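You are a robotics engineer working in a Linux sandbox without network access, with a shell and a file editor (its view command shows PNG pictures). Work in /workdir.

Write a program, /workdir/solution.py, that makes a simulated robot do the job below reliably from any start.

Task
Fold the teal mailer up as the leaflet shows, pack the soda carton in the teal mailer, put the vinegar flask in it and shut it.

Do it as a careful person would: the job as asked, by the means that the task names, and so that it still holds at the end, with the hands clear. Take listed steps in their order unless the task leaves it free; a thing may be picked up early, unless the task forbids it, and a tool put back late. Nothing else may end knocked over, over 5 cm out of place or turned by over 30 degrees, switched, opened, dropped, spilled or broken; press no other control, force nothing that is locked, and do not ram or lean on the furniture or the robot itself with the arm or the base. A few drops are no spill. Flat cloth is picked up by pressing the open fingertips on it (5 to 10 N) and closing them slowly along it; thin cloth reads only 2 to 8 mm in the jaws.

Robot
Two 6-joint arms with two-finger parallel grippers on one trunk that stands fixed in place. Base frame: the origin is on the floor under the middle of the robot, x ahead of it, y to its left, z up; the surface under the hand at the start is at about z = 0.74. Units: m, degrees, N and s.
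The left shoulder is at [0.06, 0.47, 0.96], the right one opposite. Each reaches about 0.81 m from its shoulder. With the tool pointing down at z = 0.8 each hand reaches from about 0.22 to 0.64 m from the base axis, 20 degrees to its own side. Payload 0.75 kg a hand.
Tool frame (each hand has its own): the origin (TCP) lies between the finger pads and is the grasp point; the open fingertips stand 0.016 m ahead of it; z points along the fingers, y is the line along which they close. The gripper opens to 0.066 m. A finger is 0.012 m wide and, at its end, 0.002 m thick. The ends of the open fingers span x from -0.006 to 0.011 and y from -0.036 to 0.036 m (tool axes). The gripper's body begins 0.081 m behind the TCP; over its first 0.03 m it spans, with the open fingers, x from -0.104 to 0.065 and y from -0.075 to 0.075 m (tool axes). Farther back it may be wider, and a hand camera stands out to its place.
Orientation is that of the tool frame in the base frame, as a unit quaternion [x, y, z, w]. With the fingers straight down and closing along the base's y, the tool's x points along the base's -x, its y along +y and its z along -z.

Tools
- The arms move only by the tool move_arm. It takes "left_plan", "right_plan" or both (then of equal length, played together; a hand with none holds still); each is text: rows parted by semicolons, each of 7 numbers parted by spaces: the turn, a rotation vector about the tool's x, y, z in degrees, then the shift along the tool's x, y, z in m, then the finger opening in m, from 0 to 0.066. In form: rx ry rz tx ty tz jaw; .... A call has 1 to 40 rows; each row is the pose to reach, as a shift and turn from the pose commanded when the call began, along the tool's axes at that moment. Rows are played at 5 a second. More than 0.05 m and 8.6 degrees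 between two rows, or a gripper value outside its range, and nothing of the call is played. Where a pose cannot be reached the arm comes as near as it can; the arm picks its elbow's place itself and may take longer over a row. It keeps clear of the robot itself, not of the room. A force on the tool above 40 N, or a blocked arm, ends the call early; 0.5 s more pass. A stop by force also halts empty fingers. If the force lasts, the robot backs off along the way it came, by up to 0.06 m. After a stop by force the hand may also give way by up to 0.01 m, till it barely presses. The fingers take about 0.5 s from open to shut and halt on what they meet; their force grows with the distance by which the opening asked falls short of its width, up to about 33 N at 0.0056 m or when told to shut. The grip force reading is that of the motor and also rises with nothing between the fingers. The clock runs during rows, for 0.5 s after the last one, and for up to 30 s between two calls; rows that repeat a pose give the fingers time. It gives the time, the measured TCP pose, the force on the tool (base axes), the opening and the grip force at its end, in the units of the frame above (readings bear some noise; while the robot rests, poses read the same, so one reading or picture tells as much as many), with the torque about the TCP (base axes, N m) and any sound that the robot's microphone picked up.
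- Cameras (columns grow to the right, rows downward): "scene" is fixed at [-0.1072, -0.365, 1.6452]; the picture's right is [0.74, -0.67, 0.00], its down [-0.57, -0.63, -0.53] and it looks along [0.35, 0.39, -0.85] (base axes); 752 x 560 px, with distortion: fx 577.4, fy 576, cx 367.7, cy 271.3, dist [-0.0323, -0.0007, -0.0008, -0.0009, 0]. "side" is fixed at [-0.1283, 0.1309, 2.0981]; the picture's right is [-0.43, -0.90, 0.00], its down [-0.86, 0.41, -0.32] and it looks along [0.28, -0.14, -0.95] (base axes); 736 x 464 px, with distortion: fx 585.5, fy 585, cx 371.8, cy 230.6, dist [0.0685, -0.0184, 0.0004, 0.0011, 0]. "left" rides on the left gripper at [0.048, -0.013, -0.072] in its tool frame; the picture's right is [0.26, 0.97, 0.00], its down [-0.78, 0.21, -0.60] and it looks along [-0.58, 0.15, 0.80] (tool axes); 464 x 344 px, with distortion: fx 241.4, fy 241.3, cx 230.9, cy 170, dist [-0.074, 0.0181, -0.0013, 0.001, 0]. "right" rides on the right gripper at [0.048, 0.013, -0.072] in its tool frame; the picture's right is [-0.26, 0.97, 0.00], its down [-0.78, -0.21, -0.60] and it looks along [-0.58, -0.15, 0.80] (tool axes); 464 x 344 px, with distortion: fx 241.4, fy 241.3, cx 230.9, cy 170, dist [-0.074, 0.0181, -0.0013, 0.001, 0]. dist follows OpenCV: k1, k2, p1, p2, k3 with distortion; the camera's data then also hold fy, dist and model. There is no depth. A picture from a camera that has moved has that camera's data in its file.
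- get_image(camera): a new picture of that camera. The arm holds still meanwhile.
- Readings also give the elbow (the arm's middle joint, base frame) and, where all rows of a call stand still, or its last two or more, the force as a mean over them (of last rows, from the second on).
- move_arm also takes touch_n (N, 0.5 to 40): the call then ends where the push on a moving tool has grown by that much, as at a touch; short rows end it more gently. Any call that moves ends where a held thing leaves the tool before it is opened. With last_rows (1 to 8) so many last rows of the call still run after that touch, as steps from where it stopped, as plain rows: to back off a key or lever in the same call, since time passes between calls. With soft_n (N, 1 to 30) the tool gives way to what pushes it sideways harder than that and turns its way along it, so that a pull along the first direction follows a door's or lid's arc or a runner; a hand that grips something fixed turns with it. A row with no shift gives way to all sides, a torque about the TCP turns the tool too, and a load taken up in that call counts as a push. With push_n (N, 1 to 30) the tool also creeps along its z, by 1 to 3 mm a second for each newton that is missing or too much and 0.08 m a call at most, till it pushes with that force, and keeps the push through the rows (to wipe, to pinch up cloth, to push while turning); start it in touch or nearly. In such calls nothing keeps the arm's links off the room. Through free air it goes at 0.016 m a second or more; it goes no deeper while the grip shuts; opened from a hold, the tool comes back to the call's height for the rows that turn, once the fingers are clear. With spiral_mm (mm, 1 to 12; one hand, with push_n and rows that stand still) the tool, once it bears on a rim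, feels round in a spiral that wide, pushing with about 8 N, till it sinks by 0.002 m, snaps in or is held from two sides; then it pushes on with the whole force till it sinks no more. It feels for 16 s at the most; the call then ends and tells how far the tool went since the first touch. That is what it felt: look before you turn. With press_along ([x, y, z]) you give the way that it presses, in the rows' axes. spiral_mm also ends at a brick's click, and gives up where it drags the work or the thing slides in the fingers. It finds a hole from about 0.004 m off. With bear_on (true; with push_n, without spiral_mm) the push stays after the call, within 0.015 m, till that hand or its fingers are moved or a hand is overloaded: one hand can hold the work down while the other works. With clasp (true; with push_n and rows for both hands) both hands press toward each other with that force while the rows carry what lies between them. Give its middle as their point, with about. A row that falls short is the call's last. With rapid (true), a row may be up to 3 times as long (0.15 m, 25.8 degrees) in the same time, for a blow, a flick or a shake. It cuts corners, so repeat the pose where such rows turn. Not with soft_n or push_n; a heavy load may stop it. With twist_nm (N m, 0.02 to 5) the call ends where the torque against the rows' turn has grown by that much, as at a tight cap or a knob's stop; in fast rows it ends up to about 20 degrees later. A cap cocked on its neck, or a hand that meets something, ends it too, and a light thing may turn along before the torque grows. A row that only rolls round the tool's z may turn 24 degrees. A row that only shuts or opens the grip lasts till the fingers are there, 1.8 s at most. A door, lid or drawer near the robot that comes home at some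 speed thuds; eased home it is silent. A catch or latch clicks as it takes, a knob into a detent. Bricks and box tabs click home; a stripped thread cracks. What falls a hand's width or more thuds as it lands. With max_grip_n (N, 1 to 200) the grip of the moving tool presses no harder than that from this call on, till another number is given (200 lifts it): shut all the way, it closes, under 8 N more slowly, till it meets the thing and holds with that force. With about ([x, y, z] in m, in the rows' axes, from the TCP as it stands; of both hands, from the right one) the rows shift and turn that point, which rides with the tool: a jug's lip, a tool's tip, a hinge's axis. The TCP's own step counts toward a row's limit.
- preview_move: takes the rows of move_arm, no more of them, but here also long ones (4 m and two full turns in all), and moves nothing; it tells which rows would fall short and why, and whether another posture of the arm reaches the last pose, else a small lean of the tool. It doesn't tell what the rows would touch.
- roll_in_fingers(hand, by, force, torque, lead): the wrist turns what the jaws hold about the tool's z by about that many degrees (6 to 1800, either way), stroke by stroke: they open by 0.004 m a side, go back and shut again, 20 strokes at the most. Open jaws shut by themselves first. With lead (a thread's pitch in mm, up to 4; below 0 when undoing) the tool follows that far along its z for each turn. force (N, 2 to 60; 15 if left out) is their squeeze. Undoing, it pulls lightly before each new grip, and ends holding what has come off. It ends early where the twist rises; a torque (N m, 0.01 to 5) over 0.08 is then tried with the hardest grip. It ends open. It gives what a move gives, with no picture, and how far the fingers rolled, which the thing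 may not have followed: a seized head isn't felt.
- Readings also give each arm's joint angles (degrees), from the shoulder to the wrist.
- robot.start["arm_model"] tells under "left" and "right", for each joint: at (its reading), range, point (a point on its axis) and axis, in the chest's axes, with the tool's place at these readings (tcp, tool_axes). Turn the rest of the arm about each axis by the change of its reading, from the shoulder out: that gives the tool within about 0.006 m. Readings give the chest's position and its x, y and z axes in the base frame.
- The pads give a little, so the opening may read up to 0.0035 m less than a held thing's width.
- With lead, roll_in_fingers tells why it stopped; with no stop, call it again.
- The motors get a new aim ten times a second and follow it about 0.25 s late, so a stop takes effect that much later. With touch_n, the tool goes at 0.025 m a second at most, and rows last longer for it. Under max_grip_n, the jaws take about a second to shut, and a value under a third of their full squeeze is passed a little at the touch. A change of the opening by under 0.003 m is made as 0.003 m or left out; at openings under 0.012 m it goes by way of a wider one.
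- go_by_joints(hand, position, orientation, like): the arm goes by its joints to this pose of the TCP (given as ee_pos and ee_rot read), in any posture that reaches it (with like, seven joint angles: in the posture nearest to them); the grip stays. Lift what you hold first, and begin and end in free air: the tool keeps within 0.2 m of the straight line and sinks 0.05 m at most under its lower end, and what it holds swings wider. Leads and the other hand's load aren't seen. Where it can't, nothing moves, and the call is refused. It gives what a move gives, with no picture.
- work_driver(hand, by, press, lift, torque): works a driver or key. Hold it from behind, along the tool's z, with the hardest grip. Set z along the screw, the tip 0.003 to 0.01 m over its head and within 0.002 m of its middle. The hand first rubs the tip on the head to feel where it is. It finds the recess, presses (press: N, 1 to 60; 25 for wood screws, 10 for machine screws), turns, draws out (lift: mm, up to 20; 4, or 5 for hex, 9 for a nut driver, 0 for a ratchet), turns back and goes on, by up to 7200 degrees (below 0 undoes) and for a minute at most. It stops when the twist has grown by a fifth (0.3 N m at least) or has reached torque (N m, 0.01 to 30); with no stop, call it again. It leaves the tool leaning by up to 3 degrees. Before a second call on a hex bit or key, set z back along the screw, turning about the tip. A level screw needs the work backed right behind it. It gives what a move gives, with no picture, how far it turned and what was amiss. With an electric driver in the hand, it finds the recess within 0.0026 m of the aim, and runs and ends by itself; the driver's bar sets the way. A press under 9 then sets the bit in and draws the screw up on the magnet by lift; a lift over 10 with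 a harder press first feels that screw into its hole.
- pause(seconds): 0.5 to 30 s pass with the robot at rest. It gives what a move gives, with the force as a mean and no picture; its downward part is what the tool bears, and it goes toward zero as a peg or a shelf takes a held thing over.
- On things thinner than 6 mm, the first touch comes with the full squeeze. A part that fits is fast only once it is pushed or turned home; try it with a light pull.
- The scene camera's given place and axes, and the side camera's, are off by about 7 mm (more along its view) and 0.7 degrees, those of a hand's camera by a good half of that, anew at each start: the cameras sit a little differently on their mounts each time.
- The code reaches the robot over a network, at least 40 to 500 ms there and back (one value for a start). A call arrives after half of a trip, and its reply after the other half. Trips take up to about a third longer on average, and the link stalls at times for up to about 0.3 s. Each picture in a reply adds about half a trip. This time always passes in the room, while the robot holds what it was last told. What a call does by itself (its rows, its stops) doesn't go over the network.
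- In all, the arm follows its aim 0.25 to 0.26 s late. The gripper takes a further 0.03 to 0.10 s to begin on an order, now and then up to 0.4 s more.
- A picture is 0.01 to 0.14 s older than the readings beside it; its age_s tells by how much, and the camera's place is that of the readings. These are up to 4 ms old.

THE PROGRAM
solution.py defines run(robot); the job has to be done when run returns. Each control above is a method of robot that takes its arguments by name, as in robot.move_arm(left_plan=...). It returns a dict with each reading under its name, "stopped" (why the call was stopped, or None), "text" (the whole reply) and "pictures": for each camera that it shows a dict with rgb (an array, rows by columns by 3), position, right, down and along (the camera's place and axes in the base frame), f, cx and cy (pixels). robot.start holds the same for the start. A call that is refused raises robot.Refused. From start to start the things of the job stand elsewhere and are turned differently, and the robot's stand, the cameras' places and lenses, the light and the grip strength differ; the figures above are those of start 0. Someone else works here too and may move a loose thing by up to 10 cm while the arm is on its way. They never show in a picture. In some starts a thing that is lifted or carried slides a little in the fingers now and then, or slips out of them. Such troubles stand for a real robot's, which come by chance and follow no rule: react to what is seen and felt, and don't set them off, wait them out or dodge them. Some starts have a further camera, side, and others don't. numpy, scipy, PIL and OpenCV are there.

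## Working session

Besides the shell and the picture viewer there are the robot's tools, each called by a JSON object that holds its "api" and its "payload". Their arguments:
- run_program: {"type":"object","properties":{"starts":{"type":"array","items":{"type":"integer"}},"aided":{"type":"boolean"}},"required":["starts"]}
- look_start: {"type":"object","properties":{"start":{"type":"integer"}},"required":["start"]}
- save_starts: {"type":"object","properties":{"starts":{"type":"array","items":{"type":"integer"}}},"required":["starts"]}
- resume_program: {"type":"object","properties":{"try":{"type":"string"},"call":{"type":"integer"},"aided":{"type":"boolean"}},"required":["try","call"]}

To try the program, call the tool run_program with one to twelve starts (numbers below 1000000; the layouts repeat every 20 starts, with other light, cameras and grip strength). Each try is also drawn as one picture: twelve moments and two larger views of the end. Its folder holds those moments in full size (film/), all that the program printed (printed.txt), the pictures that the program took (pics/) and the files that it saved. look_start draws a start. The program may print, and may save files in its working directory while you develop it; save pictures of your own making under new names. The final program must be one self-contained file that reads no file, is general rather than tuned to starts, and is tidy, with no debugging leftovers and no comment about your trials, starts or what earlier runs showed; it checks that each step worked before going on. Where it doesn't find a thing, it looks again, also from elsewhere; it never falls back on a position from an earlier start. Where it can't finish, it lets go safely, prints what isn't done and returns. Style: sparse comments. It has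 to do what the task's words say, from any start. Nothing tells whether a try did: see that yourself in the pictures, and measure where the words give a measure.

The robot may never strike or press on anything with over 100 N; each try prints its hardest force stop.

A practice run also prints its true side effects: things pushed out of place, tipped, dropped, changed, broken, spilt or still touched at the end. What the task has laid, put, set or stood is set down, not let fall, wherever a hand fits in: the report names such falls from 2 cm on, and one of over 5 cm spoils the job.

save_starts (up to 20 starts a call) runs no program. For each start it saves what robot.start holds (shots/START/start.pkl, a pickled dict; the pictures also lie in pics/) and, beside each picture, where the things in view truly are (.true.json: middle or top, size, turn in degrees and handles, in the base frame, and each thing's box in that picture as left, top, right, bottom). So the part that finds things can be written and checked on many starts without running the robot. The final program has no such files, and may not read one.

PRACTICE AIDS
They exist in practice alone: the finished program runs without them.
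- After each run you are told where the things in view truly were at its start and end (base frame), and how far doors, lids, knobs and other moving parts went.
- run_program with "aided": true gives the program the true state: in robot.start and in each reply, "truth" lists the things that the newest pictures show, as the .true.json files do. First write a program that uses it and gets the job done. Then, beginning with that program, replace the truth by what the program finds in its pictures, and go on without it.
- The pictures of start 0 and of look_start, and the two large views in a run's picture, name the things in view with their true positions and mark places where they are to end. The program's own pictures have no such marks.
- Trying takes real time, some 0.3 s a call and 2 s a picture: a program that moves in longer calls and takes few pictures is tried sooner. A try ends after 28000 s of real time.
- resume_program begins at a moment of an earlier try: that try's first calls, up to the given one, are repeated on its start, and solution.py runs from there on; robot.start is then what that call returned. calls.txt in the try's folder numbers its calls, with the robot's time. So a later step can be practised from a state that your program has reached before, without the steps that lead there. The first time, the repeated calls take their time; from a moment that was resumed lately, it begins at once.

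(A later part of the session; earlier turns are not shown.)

View /tmp/a.png

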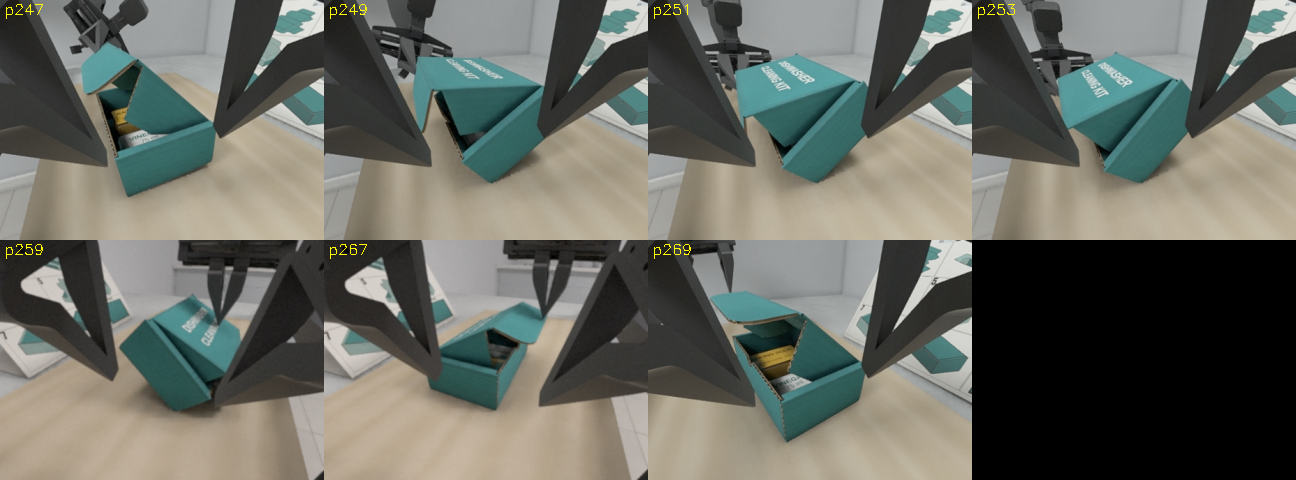

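```bash
cd /workdir; ls; ls dev
```

```text
dev
pics
runs
shots
solution.py
start0
cal6.pkl
calfit.py
calmodel.py
check.py
devlib.py
dry.py
e1.py
e10.py
e11.py
e12.py
e13.py
e14.py
e15.py
e16_pack.py
e2.py
e3.py
e4.py
e5.py
e6.py
e7.py
e8.py
e9.py
ex.py
fric.py
head.py
kin_check.py
lib0.py
log.sh
mk.sh
model.py
mont.py
motion.py
outline0.py
steps.py
stiff.py
stiff2.py
vis0.py
x.sh
```

```bash
cd /workdir; cat dev/motion.py; cat dev/model.py
```

```text
import math
import re

import cv2
import numpy as np
from scipy.ndimage import map_coordinates
from scipy.optimize import least_squares
from scipy.spatial.transform import Rotation

X, Y, Z = np.eye(3)
SIDES = {'left': 1, 'right': -1}
OPEN = 0.066
TIP = np.array([0.0025, 0.0, 0.016])
LINKS = np.array([[0, 0, 0], [0, 0, 0], [0.0596, 0, 0.3], [0, 0, 0.2], [0, 0, 0.1], [0, 0, 0.1998]])
LIMITS = np.radians([[-175, 175], [-104, 70], [13, 178], [-175, 175], [-105, 126], [-175, 175]])
STIFFNESS = np.array([72.0, 230.0, 220.0, 55.0, 110.0, 10.0])
FRICTION = np.radians([0.25, 0.22, 0.20, 0.08, 0.08, 0.28])
FRICTION_PER_LOAD = np.radians([0.0, 0.068, 0.07, 0.0, 0.0, 0.0])
SAG_PER_LOAD = np.radians([0.0, 0.15, 0.14, 1.3, 0.5, 0.0])


def unit(v):
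    v = np.asarray(v, float)
    return v / np.linalg.norm(v)


def mm(*values):
    return np.array(values, float) / 1000


def polar(radius, degrees):
    return radius * math.cos(math.radians(degrees)), radius * math.sin(math.radians(degrees))


def rotvec(v):
    return cv2.Rodrigues(np.asarray(v, float))[0]


def turn(axis, degrees):
    return rotvec(unit(axis) * math.radians(degrees))


def vector_of(R):
    return Rotation.from_matrix(R).as_rotvec()


def frame(z, y):
    """Tool axes with the fingers along z, closing as nearly as may be along y."""
    z = unit(z)
    y = unit(y - z * np.dot(y, z))
    return np.column_stack([np.cross(y, z), y, z])


def upright(facing, lean=(0, 0)):
    """Tool axes with the fingers down and the camera at that bearing, then with the wrist leant toward x and y."""
    return rotvec(np.radians([-lean[1], lean[0], 0.0])) @ turn(Z, facing) @ np.diag([1.0, -1.0, -1.0])


def forward(side, q):
    """TCP, tool axes, joint points and joint axes at the joint angles q."""
    R, p = np.eye(3), np.array([0.06, 0.47 * side, 0.96])
    points, axes = [], []
    for link, axis, angle in zip(LINKS, (-side * Z, Y, Y, -side * Z, Y, -side * Z), q):
        p = p + R @ link
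        points.append(p)
        axes.append(R @ axis)
        R = R @ rotvec(axis * angle)
    return p, R, np.array(points), np.array(axes)


def inverse(side, p, R):
    """Joint angles for a tool pose, or None if it is too far away."""
    w = p - LINKS[5, 2] * R[:, 2] - [0.06, 0.47 * side, 0.96]
    upper, fore, crook = math.hypot(0.0596, 0.3), 0.3, math.atan2(0.0596, 0.3)
    cosine = (w @ w - upper ** 2 - fore ** 2) / (2 * upper * fore)
    if abs(cosine) > 1:
        return None
    bend, yaw = math.acos(cosine), math.atan2(w[1], w[0])
    shoulder = (math.atan2(math.hypot(w[0], w[1]), w[2]) - crook
                - math.atan2(fore * math.sin(bend), upper + fore * cosine))
    M = (rotvec(Z * yaw) @ rotvec(Y * (shoulder + bend + crook))).T @ R
    return np.array([-side * yaw, shoulder, bend + crook, -side * math.atan2(M[1, 2], M[0, 2]),
                     math.acos(np.clip(M[2, 2], -1, 1)), -side * math.atan2(M[2, 1], -M[2, 0])])


def torques(side, q, point, force):
    _, _, points, axes = forward(side, q)
    return np.einsum('ij,ij->i', axes, np.cross(point - points, force))


def own_weight(side, q):
    p, R, points, _ = forward(side, q)
    masses = (0.81, points[2], 2), (0.56, points[4], 3), (0.84, p + R @ mm(-15, 0, -90), 6)
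    return sum(torques(side, q, at, -9.81 * mass * Z) * (np.arange(6) < joints) for mass, at, joints in masses)


class Failed(Exception):
    pass


class Aim:
    """Where a hand is meant to be: the point midway between its fingertips, its axes, opening and push."""

    def __init__(self, p, R, jaw=0.0, force=(0, 0, 0)):
        self.p, self.R, self.jaw, self.force = np.array(p, float), R, jaw, np.array(force, float)

    def but(self, **changes):
        return Aim(**{**vars(self), **changes})

    def shifted(self, by):
        return self.but(p=self.p + by, force=(0, 0, 0))

    def toward(self, other, part):
        mix = lambda a, b: a + (b - a) * part
        R = self.R @ rotvec(vector_of(self.R.T @ other.R) * part)
        return Aim(mix(self.p, other.p), R, mix(self.jaw, other.jaw), mix(self.force, other.force))


class Arm:
    """One arm, with its joints' zero errors, sag and friction allowed for."""

    def __init__(self, name, reading):
        self.name, self.side = name, SIDES[name]
        self.zero, self.trim, self.drag = np.zeros((3, 6))
        self.read(reading)
        self.adopt()

    def read(self, reading):
        self.read_p = np.array(reading[self.name + '_ee_pos'])
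        self.read_R = Rotation.from_quat(reading[self.name + '_ee_rot']).as_matrix()
        self.q = np.radians(np.delete(reading[self.name + '_joint angles'], 2))
        self.width = reading[self.name + '_gripper_width']

    def halt(self):
        self.commanded = self.q - SAG_PER_LOAD * own_weight(self.side, self.q)

    def adopt(self):
        self.halt()
        self.wanted = self.q.copy()
        self.sense = np.zeros(6)
        self.aim = Aim(*self.tip(), self.width)

    def learn(self):
        """At rest in free air, what the joints fall short by corrects the allowance for sag and friction."""
        short = 0.3 * np.clip(self.wanted - self.q, -0.01, 0.01)
        self.trim = np.clip(self.trim + short, -0.02, 0.02)
        self.drag = np.clip(self.drag + 0.5 * short * self.sense, -FRICTION, 0.006)

    def tip(self):
        p, R = forward(self.side, self.q + self.zero)[:2]
        return p + R @ TIP, R

    def joints_for(self, aim):
        q = inverse(self.side, aim.p - aim.R @ TIP, aim.R)
        return None if q is None else q - self.zero

    def swing(self, start, end):
        """Aims from start to end with every joint turning evenly, so that the wrist never winds up."""
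        a, b = self.joints_for(start), self.joints_for(end)
        if a is None or b is None:
            raise Failed(f'the {self.name} hand cannot reach {end.p.round(3)}')
        way = []
        for part in np.linspace(0, 1, 2 + int(np.abs(b - a).max() / 0.35))[1:]:
            p, R = forward(self.side, a + (b - a) * part + self.zero)[:2]
            way.append(start.toward(end, part).but(R=R))
        return way

    def over(self, aim, height):
        """A way to the aim that crosses at the given height."""
        up, across = (a.shifted(Z * max(0.0, height - a.p[2])) for a in (self.aim, aim))
        return [up, *self.swing(up, across), aim]

    def rows(self, aims):
        p0, R0 = forward(self.side, self.commanded)[:2]
        rows = []
        for aim in aims:
            q = self.joints_for(aim)
            if q is None:
                raise Failed(f'the {self.name} hand cannot reach {aim.p.round(3)}')
            self.sense = np.clip(self.sense + (q - self.wanted) / math.radians(0.15), -1, 1)
            weight, push = own_weight(self.side, q), torques(self.side, q, aim.p, aim.force)
            friction = FRICTION + self.drag + FRICTION_PER_LOAD * np.abs(weight - push)
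            self.wanted, self.aim = q, aim
            self.commanded = q + self.trim - SAG_PER_LOAD * weight + friction * self.sense + push / STIFFNESS
            if np.any(self.commanded < LIMITS[:, 0] + 0.01) or np.any(self.commanded > LIMITS[:, 1] - 0.01):
                raise Failed(f'the {self.name} hand cannot reach {aim.p.round(3)} {np.degrees(self.commanded).round()}')
            p, R = forward(self.side, self.commanded)[:2]
            row = [*np.degrees(vector_of(R0.T @ R)), *(R0.T @ (p - p0)), min(max(aim.jaw, 0.0), OPEN)]
            rows.append(' '.join(f'{value:.5f}' for value in row))
        return '; '.join(rows)


class Rig:
    def __init__(self, robot):
        self.robot = robot
        self.arms = {name: Arm(name, robot.start) for name in SIDES}
        self.left, self.right = self.arms['left'], self.arms['right']
        self.reply, self.clicks = robot.start, 0

    def take(self, reply):
        self.reply = reply
        self.clicks += str(reply.get('heard')).count('click')
        for arm in self.arms.values():
            arm.read(reply)

    def wait(self, seconds):
        self.take(self.robot.pause(seconds=seconds))

    def move(self, ways, speed=0.15, spin=35.0, yielding=False, **options):
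        """Plays each arm's list of aims; both arms reach their n-th aims together."""
        ways = {arm: [arm.aim] + list(way) for arm, way in ways.items()}
        legs = max(len(way) for way in ways.values())
        plans = {arm: [] for arm in ways}
        for k in range(1, legs):
            ends = {arm: (way[min(k - 1, len(way) - 1)], way[min(k, len(way) - 1)]) for arm, way in ways.items()}
            count = max(1, *(math.ceil(5 * max(np.linalg.norm(b.p - a.p) / speed,
                                               math.degrees(np.linalg.norm(vector_of(a.R.T @ b.R))) / spin,
                                               np.linalg.norm(b.force - a.force) / 15.0) - 1e-6)
                             for a, b in ends.values()))
            for arm, (a, b) in ends.items():
                plans[arm] += [a.toward(b, (i + 1) / count) for i in range(count)]
        while any(plans.values()):
            rows = {arm.name + '_plan': arm.rows(plan[:40]) for arm, plan in plans.items()}
            self.take(self.robot.move_arm(**rows, **options))
            why, done = self.reply['stopped'] or next((key for key in self.reply if 'out of reach' in key), None), 40
            if why:
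                for arm in self.arms.values():
                    arm.halt()
                if not (yielding and 'left the tool' in why):
                    raise Failed(f'a move ended early: {why}')
                count = len(next(iter(plans.values())))
                done = min(int(re.search(r'row (\d+)|$', why).group(1) or 40), count - 1)
                plans = {arm: plans.get(arm, [arm.aim] * count) for arm in self.arms.values()}
            plans = {arm: plan[done:] for arm, plan in plans.items()}


def mirrored(half):
    return half + [(x, -y) for x, y in half[::-1]]


def blank():
    """The mailer's panels in mm, as it lies flat: parent, a point of the crease, its axis and the outline."""
    panels = {
        'base': (None, (56.5, 0), Y, mirrored([(-56.5, 93), (56.5, 93)])),
        'front': ('base', (-56.5, 0), Y, mirrored([(-104.5, 1), (-107.5, 7.5), (-115, 10.5), (-115, 91.5), (-56.5, 91.5)])),
        'back': ('base', (56.5, 0), -Y, mirrored([(56.5, 91.5), (115, 91.5)])),
        'lid': ('back', (115, 0), -Y, mirrored([(115, 84), (225.5, 84)])),
        'tuck': ('lid', (225.5, 0), -Y, mirrored([(225.5, 78.5), (255, 78.5), (270, 73), (278, 58)])),
    }
    sides = {
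        'front ear': ('front', 90, [(-59, 90), (-112.5, 90), (-111, 118), (-98, 143), (-62, 143), (-59, 139)]),
        'back ear': ('back', 90, [(59, 90), (59, 139), (62, 143), (98, 143), (111, 118), (112.5, 90)]),
        'wing': ('lid', 82, [(117, 82), (120, 96), (128, 109), (145, 123), (162, 133), (200, 133), (218, 82)]),
        'outer': ('base', 93, [(-57.5, 93), (-57.5, 152), (57.5, 152), (57.5, 93)]),
        'top': ('outer', 152, [(-54, 152), (-54, 159), (54, 159), (54, 152)]),
        'inner': ('top', 159, [(-54, 159), (-50, 216), (50, 216), (54, 159)]),
    }
    for side in (1, -1):
        for name, (parent, y, outline) in sides.items():
            panels[name, side] = ((parent, side) if parent in sides else parent, (0, side * y), side * X,
                                  [(x, side * y) for x, y in outline[::side]])
    return {name: (parent, mm(*point, 0), axis, np.array([mm(x, y, 0) for x, y in outline]))
            for name, (parent, point, axis, outline) in panels.items()}


CARD = 0.003
PANELS = blank()


class Mailer:
    """Where the mailer lies and how far each crease is folded, in degrees."""

    def __init__(self, p, yaw=0.0):
        self.p, self.yaw = np.array(p, float), yaw
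        self.angles = dict.fromkeys(PANELS, 0.0)

    @property
    def R(self):
        return turn(Z, self.yaw)

    def at(self, x, y, z):
        """A place given in mm from the middle of the base's underside."""
        return self.p + self.R @ mm(x, y, z)

    def frames(self):
        frames = {}
        for name, (parent, point, axis, _) in PANELS.items():
            R, p = frames[parent] if parent else (self.R, self.p + Z * CARD / 2)
            fold = turn(axis, self.angles[name])
            frames[name] = R @ fold, p + R @ (point - fold @ point)
        return frames

    def aim(self, place, facing, lean=(0, 0), jaw=0.0, force=(0, 0, 0)):
        """A hand pose in the mailer's axes: the camera's side faces that bearing, the wrist leans by so many degrees."""
        return Aim(self.at(*place), self.R @ upright(facing, lean), jaw / 1000, self.R @ np.array(force, float))

    def folded(self, angles):
        other = Mailer(self.p, self.yaw)
        other.angles = {**self.angles, **angles}
        return other

    def carried(self, aim, panel, other):
        """The aim of a hand that holds the panel, once the mailer has become the other."""
        (R0, p0), (R1, p1) = self.frames()[panel], other.frames()[panel]
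        return aim.but(p=p1 + R1 @ R0.T @ (aim.p - p0), R=R1 @ R0.T @ aim.R)
```

```bash
cd /workdir; cat dev/steps.py; cat dev/head.py; cat dev/x.sh; cat dev/devlib.py; cat dev/log.sh
```

```text
class Folder:
    """The hand movements that fold the mailer. Places are in mm, given for the left hand and mirrored for the right."""

    def __init__(self, rig, box):
        self.rig, self.box = rig, box

    def aim(self, arm, place, facing, lean=(0, 0), jaw=0.0, force=(0, 0, 0)):
        mirror = np.array([1, arm.side, 1])
        return self.box.aim(mirror * place, arm.side * facing, mirror[:2] * lean, jaw, mirror * force)

    def go(self, arm, *aims, **options):
        self.rig.move({arm: aims}, **options)

    def reach(self, arm, aim, height=80):
        self.go(arm, *arm.over(aim, self.box.at(0, 0, height)[2]))
        arm.learn()

    def let_go(self, arm, jaw=0.0, back=40):
        loose = arm.aim.shifted(0)
        self.go(arm, loose, loose.but(jaw=jaw / 1000), loose.but(jaw=jaw / 1000), speed=0.05)
        self.go(arm, arm.aim.shifted(-loose.R[:, 2] * back / 1000), speed=0.08)
        arm.learn()

    def pin(self, arm, x, y, lean=(0, 30), facing=180):
        down = self.aim(arm, (x, y, 3), facing, lean)
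        self.reach(arm, down.shifted(mm(0, 0, 15)))
        self.go(arm, down, down.but(force=-18 * Z), speed=0.03)

    def pry(self, arm, crease, bearing, radius, upto, jaw=45, aside=0):
        """Presses a pad against a flat flap's edge and lifts it by friction, so that the crease takes a set."""
        out = np.array([*polar(1, bearing), 0])

        def aim(degrees, push=0.0, press=0.0, gap=0.0):
            along, against = (np.column_stack([out, Z]) @ polar(1, part * degrees) for part in (1, 0.7))
            pad = self.aim(arm, [*crease, 0] + along * radius + out * gap, 270 - bearing, 8 * out[:2] + [0, aside], jaw,
                           -push * against - press * Z)
            return pad.but(p=pad.p + pad.R[:, 1] * np.sign(pad.R[2, 1]) * pad.jaw / 2)

        self.reach(arm, aim(0, gap=9).shifted(mm(0, 0, 15)))
        self.go(arm, aim(0, gap=9), aim(0, 0, 2, gap=9), aim(0, 0, 2), aim(0, 8.5, 2), aim(0, 8.5, 2), speed=0.03)
        self.go(arm, *(aim(degrees, 7) for degrees in np.linspace(10, upto, 5)), speed=0.035)
        self.go(arm, aim(upto), aim(upto, gap=12).shifted(mm(0, 0, 20)), speed=0.06)

    def back_ear(self, arm):
        self.pry(arm, (78, 90), 90, 53, 65)

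        def aim(degrees, radius):
            y, z = polar(radius, degrees)
            return self.aim(arm, (82, 90 + y, 1.5 + z), 180, (0, 30))

        self.go(arm, aim(55, 85), aim(30, 75), aim(3, 62), *(aim(degrees, 38) for degrees in np.linspace(6, 164, 9)), speed=0.06)
        self.box.angles['back ear', arm.side] = 94
        self.go(arm, aim(135, 40), aim(100, 42), aim(60, 50), aim(55, 80), speed=0.08)

    def crank(self, arm, panel, angles, place=None):
        """Brings the mailer to these crease angles, and squarely to the place, by the panel that the hand holds."""
        box, way = self.box, []
        start = box.folded({})
        for part in np.linspace(0, 1, 2 + int(max(abs(angles[key] - start.angles[key]) for key in angles) / 12))[1:]:
            box.angles.update({key: start.angles[key] * (1 - part) + angles[key] * part for key in angles})
            if place is not None:
                ahead = min(1.0, 1.3 * part)
                box.p, box.yaw = start.p + (place - start.p) * ahead, start.yaw * (1 - ahead)
            way.append(start.carried(arm.aim, panel, box))
        self.go(arm, *way, speed=0.06)

    def take_back(self, arm):
        ear, box = ('back ear', arm.side), self.box
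        square = box.folded({ear: 90, 'back': 0})
        grip = square.carried(self.aim(arm, (82, 90, 24), 180, (18, 0), 30), ear, box)
        self.reach(arm, grip.shifted(-grip.R[:, 2] * 0.045))
        self.go(arm, grip, speed=0.06)
        self.go(arm, grip.but(jaw=0))

    def take_front(self, arm):
        upright = self.box.folded({'base': 0, 'front': 90})
        tilt = self.box.angles['base'] - 8
        held = self.box.folded({'base': tilt, 'back': tilt, 'front': 60 - tilt})
        grip = upright.carried(self.aim(arm, (-56.5, 45, 31.5), 90, jaw=66), 'front', held)
        self.reach(arm, grip.shifted(-grip.R[:, 2] * 0.05), 130)
        self.go(arm, grip, speed=0.06)
        self.box.angles.update(held.angles)
        self.go(arm, grip.but(jaw=0.03), grip.but(jaw=0.015), grip.but(jaw=0), grip.but(jaw=0))

    def front_wall(self, arm):
        def aim(degrees, radius, push=0.0):
            x, z = polar(1, degrees)
            return self.aim(arm, (-56.5 - radius * x, 64, 1.5 + radius * z), 15, (-4, 13), 0, (push * z, 0, push * x))

        self.reach(arm, aim(50, 85))
        self.go(arm, aim(30, 58), aim(45, 47), aim(70, 44), aim(95, 44, 3), speed=0.05)
        self.box.angles['front'] = 145
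        self.go(arm, aim(120, 45, 5), aim(138, 46, 9), speed=0.05)
        self.rig.wait(8)
        self.box.angles['front'] = 87
        self.go(arm, aim(110, 50), aim(60, 55), aim(60, 80), speed=0.08)

    def front_ear(self, arm):
        """One finger stays outside the wall while the other sweeps the ear round, till both squeeze it flat."""
        def aim(degrees, jaw, z=30):
            x, y = np.array([-61, 64]) + polar(jaw / 2, degrees)
            return self.aim(arm, (x, y, z), 90 + degrees, (-degrees / 25, 22), jaw)

        self.reach(arm, aim(95, 66).shifted(self.box.R @ mm(-25, 0, 0)))
        self.go(arm, aim(90, 66), aim(70, 64), aim(50, 55), speed=0.05)
        self.go(arm, aim(30, 46), aim(12, 36), aim(0, 28), speed=0.05)
        self.box.angles['front ear', arm.side] = 168
        self.go(arm, aim(0, 18), aim(0, 9), aim(0, 9), speed=0.05)
        self.box.angles['front ear', arm.side] = 90
        self.go(arm, aim(0, 28), aim(25, 46), aim(45, 62), aim(45, 62, 75), speed=0.06)

    def hold_front(self, arm):
        upright = self.box.folded({'front': 90})
        grip = upright.carried(self.aim(arm, (-56.5, 45, 28), 90, jaw=30), 'front', self.box)
        self.reach(arm, grip.shifted(-grip.R[:, 2] * 0.045))
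        self.go(arm, grip, speed=0.06)
        self.go(arm, grip.but(jaw=0))

    def heel_over(self, arm):
        """Tips the mailer onto a side flap and back, which breaks that flap's crease and leaves it raised."""
        level, crease = arm.aim, self.box.at(0, 93 * arm.side, 1.5)

        def aim(degrees):
            R = turn(self.box.R[:, 0], -arm.side * degrees)
            return level.but(p=crease + R @ (level.p - crease), R=R @ level.R, force=-2 * Z)

        self.go(arm, *map(aim, (10, 21, 32, 43)), speed=0.06)
        self.go(arm, *map(aim, (32, 21, 10)), level, speed=0.06)
        self.box.angles['outer', arm.side] = 16

    def hold_back(self, arm):
        ear, box = ('back ear', arm.side), self.box
        held = box.folded({ear: 90, 'back': 87})
        last = self.aim(arm, (26, 90, 16), 0, (-30, 0))
        first = box.folded({ear: 80})
        grip = held.carried(last, ear, first)
        self.reach(arm, grip.but(jaw=0.04).shifted(-grip.R[:, 2] * 0.05))
        self.go(arm, grip.but(jaw=0.04), speed=0.06)
        box.angles.update(first.angles)
        self.go(arm, grip)

    def side_wall(self, arm):
        def aim(y, z, lean, facing=0, jaw=0.0):
            """The inner fingertip's place."""
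            across, down = polar(jaw / 2, lean)
            return self.aim(arm, (-12, y + across, z - down), facing, (-4, lean), jaw)

        s = arm.side
        def expect(*a):
            self.box.angles.update(zip([('outer', s), ('top', s), ('inner', s)], a))
        def arc(radius, degrees, lean, facing):
            y, z = polar(radius, degrees)
            return aim(93 + y, 1.5 + z, lean, facing)

        self.reach(arm, aim(228, 12, 35, 75))
        self.go(arm, aim(212, 9, 38, 75), speed=0.06)
        expect(50, 5, 5)
        self.go(arm, arc(112, 12, 38, 72), arc(105, 26, 38, 65), arc(102, 42, 35, 50), speed=0.05)
        expect(88, 8, 8)
        self.go(arm, arc(100, 60, 30, 30), arc(100, 78, 22, 12), arc(98, 96, 15, 0), speed=0.05)
        expect(90, 70, 8)
        self.go(arm, aim(70, 91, 15, 0, 15), aim(61, 79, 15, 0, 50), aim(58, 64, 15, 0, 54), speed=0.04)
        expect(90, 70, 85)
        self.go(arm, aim(61, 48, 12, 0, 43), aim(64, 35, 8, 0, 35), aim(68, 22, 3, 0, 30), aim(70, 12, 0, 0, 27), speed=0.04)
        expect(90, 90, 90)
        self.go(arm, aim(76, 12, 0, 0, 19), aim(84, 12, 0, 0, 11), aim(89.5, 12, 0, 0, 0), aim(89.5, 12, 0, 0, 0), speed=0.04, yielding=True)
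        seat = arm.aim.but(force=-14 * Z)
        self.go(arm, seat, yielding=True)
        self.go(arm, seat, seat, max_grip_n=6, yielding=True)
        self.go(arm, seat.but(force=-5 * Z), max_grip_n=200, yielding=True)

    def hold_side(self, arm):
        grip = self.aim(arm, (-15, 89.5, 35), 0, (-8, 0), 36)
        self.reach(arm, grip.shifted(-grip.R[:, 2] * 0.04))
        self.go(arm, grip, speed=0.06)
        self.go(arm, grip.but(jaw=0))
        self.go(arm, grip.but(jaw=0, force=-6 * Z))

    def lean_lid(self, arm):
        def aim(degrees):
            z, x = polar(75, degrees)
            return self.aim(arm, (51 + x, 50, 60 + z), 0, (-35, 0))

        self.reach(arm, aim(-20))
        self.box.angles['lid'] = -36
        self.go(arm, aim(0), aim(18), aim(36), speed=0.06)
        self.box.angles['lid'] = -13
        self.go(arm, aim(-20))

    def hold_tuck(self, arm):
        upright = self.box.folded({'back': 90, 'lid': 0, 'tuck': 0})
        grip = upright.carried(self.aim(arm, (56.5, 45, 190), 90, (0, 27), 44), 'tuck', self.box)
        self.reach(arm, grip.shifted(-grip.R[:, 2] * 0.05), 200)
        self.go(arm, grip, speed=0.06)
        self.go(arm, grip.but(jaw=0))
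        self.go(arm, grip.but(jaw=0, force=-6 * Z))

    def wing(self, arm):
        upright = self.box.folded({'back': 90, 'lid': 0})

        def aim(degrees, radius, push=0.0, behind=8):
            y, x = polar(1, degrees)
            jaw = max(0.0, radius * x + behind)
            place = 56.5 - radius * x + jaw / 2, 82 + radius * y, 124
            return upright.carried(self.aim(arm, place, 270, (0, 56), jaw, (-push * y, -push * x, 0)), 'lid', self.box)

        self.reach(arm, aim(-15, 80), 120)
        self.go(arm, aim(-30, 48), aim(0, 40, 3), aim(25, 42, 3), aim(50, 42, 2.5), aim(75, 40, 2), aim(100, 37, 2), speed=0.05)
        self.box.angles['wing', arm.side] = 170
        self.go(arm, aim(125, 34, 1.5, 3), aim(150, 32, 1, 2), aim(168, 30, 0, 2), aim(168, 30, 0, 2), speed=0.05)
        self.rig.wait(1)
        self.box.angles['wing', arm.side] = 96
        self.go(arm, aim(140, 34), aim(105, 34), aim(70, 42), aim(35, 70), speed=0.08)

    def take_tuck(self, arm):
        upright = self.box.folded({'back': 90, 'lid': 0, 'tuck': 0})
        grip = upright.carried(self.aim(arm, (56.5, 67, 191), 270, (0, 100), 44), 'tuck', self.box)
        self.reach(arm, grip.shifted(-grip.R[:, 2] * 0.04), 150)
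        self.go(arm, grip, speed=0.06)
        self.go(arm, grip.but(jaw=0))
        self.go(arm, grip.but(jaw=0, force=-4 * Z))

    def press_lid(self, arm, degrees, push=0.0, first=False):
        z, x = polar(85, degrees)
        aim = self.aim(arm, (56.5 - x, 15, 61.5 + z), 90, (0, 15), 0, -push * Z)
        if first: self.reach(arm, aim.shifted(mm(0, 0, 20)), 125)
        self.go(arm, aim, speed=0.04)
def experiment(rig, spy):
    B, A, box = rig.left, rig.right, spy.box
    f = Folder(rig, box)
    def look(*arms):
        for a in arms: spy.get_image(camera=getattr(a, 'name', a))
        spy.sync()
    def view(arm, y=150):
        f.reach(arm, f.aim(arm, (-20, y, 110), 100, (-10, 20), 66), 100); look(arm)
    def stepwise(step, *args):
        go, reach = f.go, f.reach
        f.reach = lambda arm, aim, h=80: go(arm, *arm.over(aim, box.at(0, 0, h)[2]))
        f.go = lambda arm, *a, **k: [go(arm, x, **k) for x in a]
        step(*args); f.go, f.reach = go, reach
    ear = 'back ear', A.side
# usage: sh dev/x.sh RUN CALL < body   (body indented by 4)
cd /workdir; if [ "$1" = 0 ]; then echo "RESUME = None" > dev/ex.py; else echo "RESUME = ($1, $2)" > dev/ex.py; fi; cat dev/head.py - >> dev/ex.py; sh dev/mk.sh ex 9 ${3:-12}

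# ---------------- dev only
import sys, pickle, re, os, glob, traceback
np.set_printoptions(precision=1, suppress=True, linewidth=200)
_LOG = []
def print(*a, **k):
    if not _LOG: _LOG.append(open('log.txt', 'w'))
    _LOG[0].write(' '.join(str(x) for x in a) + '\n'); _LOG[0].flush()
def short(n):
    return ''.join(w[0] for w in n.replace('teal mailer ', '').split()).upper() if n != 'teal mailer lid' else 'LID'
KEYS = {'teal mailer': ('base', (0, 0)), 'teal mailer front wall': ('front', (-56.5, 0)), 'teal mailer back wall': ('back', (56.5, 0)), 'teal mailer lid': ('lid', (115, 0)), 'teal mailer tuck flap': ('tuck', (225.5, 0))}
for _n, _s in SIDES.items():
    for _a, _b, _x, _y in [('front ear', 'front ear', -87, 90), ('back ear', 'back ear', 87, 90), ('lid wing', 'wing', 169, 82), ('outer wall', 'outer', 0, 93), ('wall top', 'top', 0, 152), ('inner wall', 'inner', 0, 159)]:
        KEYS[f'teal mailer {_n} {_a}'] = ((_b, _s), (_x, _y * _s))
class Spy:
    def __init__(self, robot):
        self.robot = robot; self.n = 0; self.rig = None; self.hist = []; self.truth = {}; self.k = 0
        self.Refused = getattr(robot, 'Refused', KeyError)
        self.start = robot.start; self.fake = getattr(robot, 'fake', 0) == 1
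        self.true = Mailer([0.34, 0, 0.749]); self.box = Mailer([0.34, 0, 0.749])
        self.note(self.start); self.sync()
    def sync(self):
        if self.fake and self.n: return self.box
        self.box.p, self.box.yaw, self.box.angles = self.true.p.copy(), self.true.yaw, dict(self.true.angles)
        return self.box
    def note(self, r):
        T = r.get('truth') or []
        for t in T:
            self.truth[t['name']] = t
            if t['name'] in KEYS and 'now' in t: self.true.angles[KEYS[t['name']][0]] = t['now']
        T = [t for t in T if t['name'] in KEYS]
        if len(T) < 3: return
        b = self.true
        def res(x):
            b.p[:2], b.yaw = x[:2], x[2]; F = b.frames()
            return np.ravel([(F[KEYS[t['name']][0]][0] @ mm(*KEYS[t['name']][1], 0) + F[KEYS[t['name']][0]][1] - t.get('pivot', t['centre']))[:2] for t in T]) * 1000
        res(least_squares(res, [*b.p[:2], b.yaw], loss='soft_l1', x_scale=[.001, .001, 1]).x)
    def tline(self, r):
        now = {short(t['name']): '%d' % round(t['now']) for t in r.get('truth') or [] if 'now' in t}
        for t in r.get('truth') or []:
            if t['name'] == 'teal mailer': now['tilt'] = '%d/%d' % (t['tilt'], round(t['centre'][2] * 1000) - 750)
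            if 'mailer' not in t['name'] and 'centre' in t: now[t['name'].split()[-1]] = '%s/%d/%d' % (','.join('%d' % round(v * 1000) for v in t['centre']), t.get('yaw', 0), t.get('tilt', 0))
        now['box'] = '%.0f,%.0f,%.1f' % (*(self.true.p[:2] * 1000), round(self.true.yaw * 2) / 2)
        out = ' '.join(f'{k} {v}' for k, v in now.items() if self.shown.get(k, '0') != v); self.shown.update(now)
        return out
    shown = {}
    def __getattr__(self, name):
        def call(**kw):
            r = getattr(self.robot, name)(**kw); self.n += 1; self.note(r)
            if name == 'get_image':
                self.k += 1
                if r: pickle.dump(dict(r, last={k: v for k, v in self.rig.reply.items() if k != 'pictures'}, state=self.state()), open('p%03d.pkl' % self.n, 'wb'))
                print(self.n, 'pic', kw['camera'], self.tline(r))
            elif 'time' in r:
                for a in self.rig.arms.values():
                    a.read(r)
                    if a.name + '_plan' in kw or kw.get('hand') == a.name:
                        p, R = a.tip()
                        f = lambda v: ','.join('%.0f' % x for x in v).replace('-0', '0')
                        print(self.n, a.name[0], f((a.aim.p - self.box.p) @ self.box.R * 1000), 'e', f((p - a.aim.p) * 1000), 'F', f(r[a.name + '_wrist_force']), 'w %.1f/%.0f' % (a.width * 1000, r[a.name + '_gripper_force']), '|', self.tline(r))
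                for k, v in r.items():
                    if not re.match('(left|right)(_| joints)|chest|truth|pictures|text|time|stopped in|stops so', k) and v is not None: print('   !!', k, ':', v)
            self.hist.append((self.n, name, {k: v for k, v in r.items() if k != 'pictures'}, pickle.dumps(self.state())))
            return r
        return call
    origin = np.zeros(3)
    def state(self):
        plain = lambda v: ('Aim', vars(v)) if isinstance(v, Aim) else v
        return dict(arms={n: {k: plain(v) for k, v in vars(a).items()} for n, a in self.rig.arms.items()}, truth=self.truth, box=vars(self.box), true=vars(self.true), reply={k: v for k, v in self.rig.reply.items() if k != 'pictures'})
    def restore(self, run, call):
        H = pickle.load(open(glob.glob('/workdir/runs/%03d_*/hist.pkl' % run)[0], 'rb'))
        n, _, r, st = [h for h in H if h[0] == call][0]; st = pickle.loads(st)
        self.n = call; self.truth = st['truth']
        if 'box' in st: vars(self.box).update(st['box']); vars(self.true).update(st['true'])
        if 'time' not in self.start: self.start = st['reply']
        self.rig = Rig(self)
        for n, d in st['arms'].items():
            for k, v in d.items(): setattr(self.rig.arms[n], k, Aim(**v[1]) if isinstance(v, tuple) and v[0] == 'Aim' else v)
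        return self.rig
ZERO9 = {'right': [-1.42, -0.06, -0.34, 3.26, 1.74, 3.0], 'left': [-0.17, -0.67, 0.28, 0.92, 0.14, -0.53]}
def run(robot):
    spy = Spy(robot)
    try:
        if RESUME: rig = spy.restore(*RESUME)
        else:
            rig = spy.rig = Rig(spy)
            for n, z in ZERO9.items(): rig.arms[n].zero = np.radians(z); rig.arms[n].adopt()
        experiment(rig, spy)
    except Exception:
        print(traceback.format_exc() if spy.fake else ' / '.join(traceback.format_exc().splitlines()[-1:] + [f'{t.name}:{t.lineno}' for t in traceback.extract_tb(sys.exc_info()[2])]))
        if spy.fake: raise
    pickle.dump(spy.hist, open('hist.pkl', 'wb'))
cd /workdir; cut -c1-${2:-130} $(ls -d runs/${1:-*}_* | tail -1)/log.txt | sed -E "s,(board${3:+|carton|flask}) [^ ]+ ?,,g" | grep -v '| $' | grep -v 'pic [a-z]* $'
```

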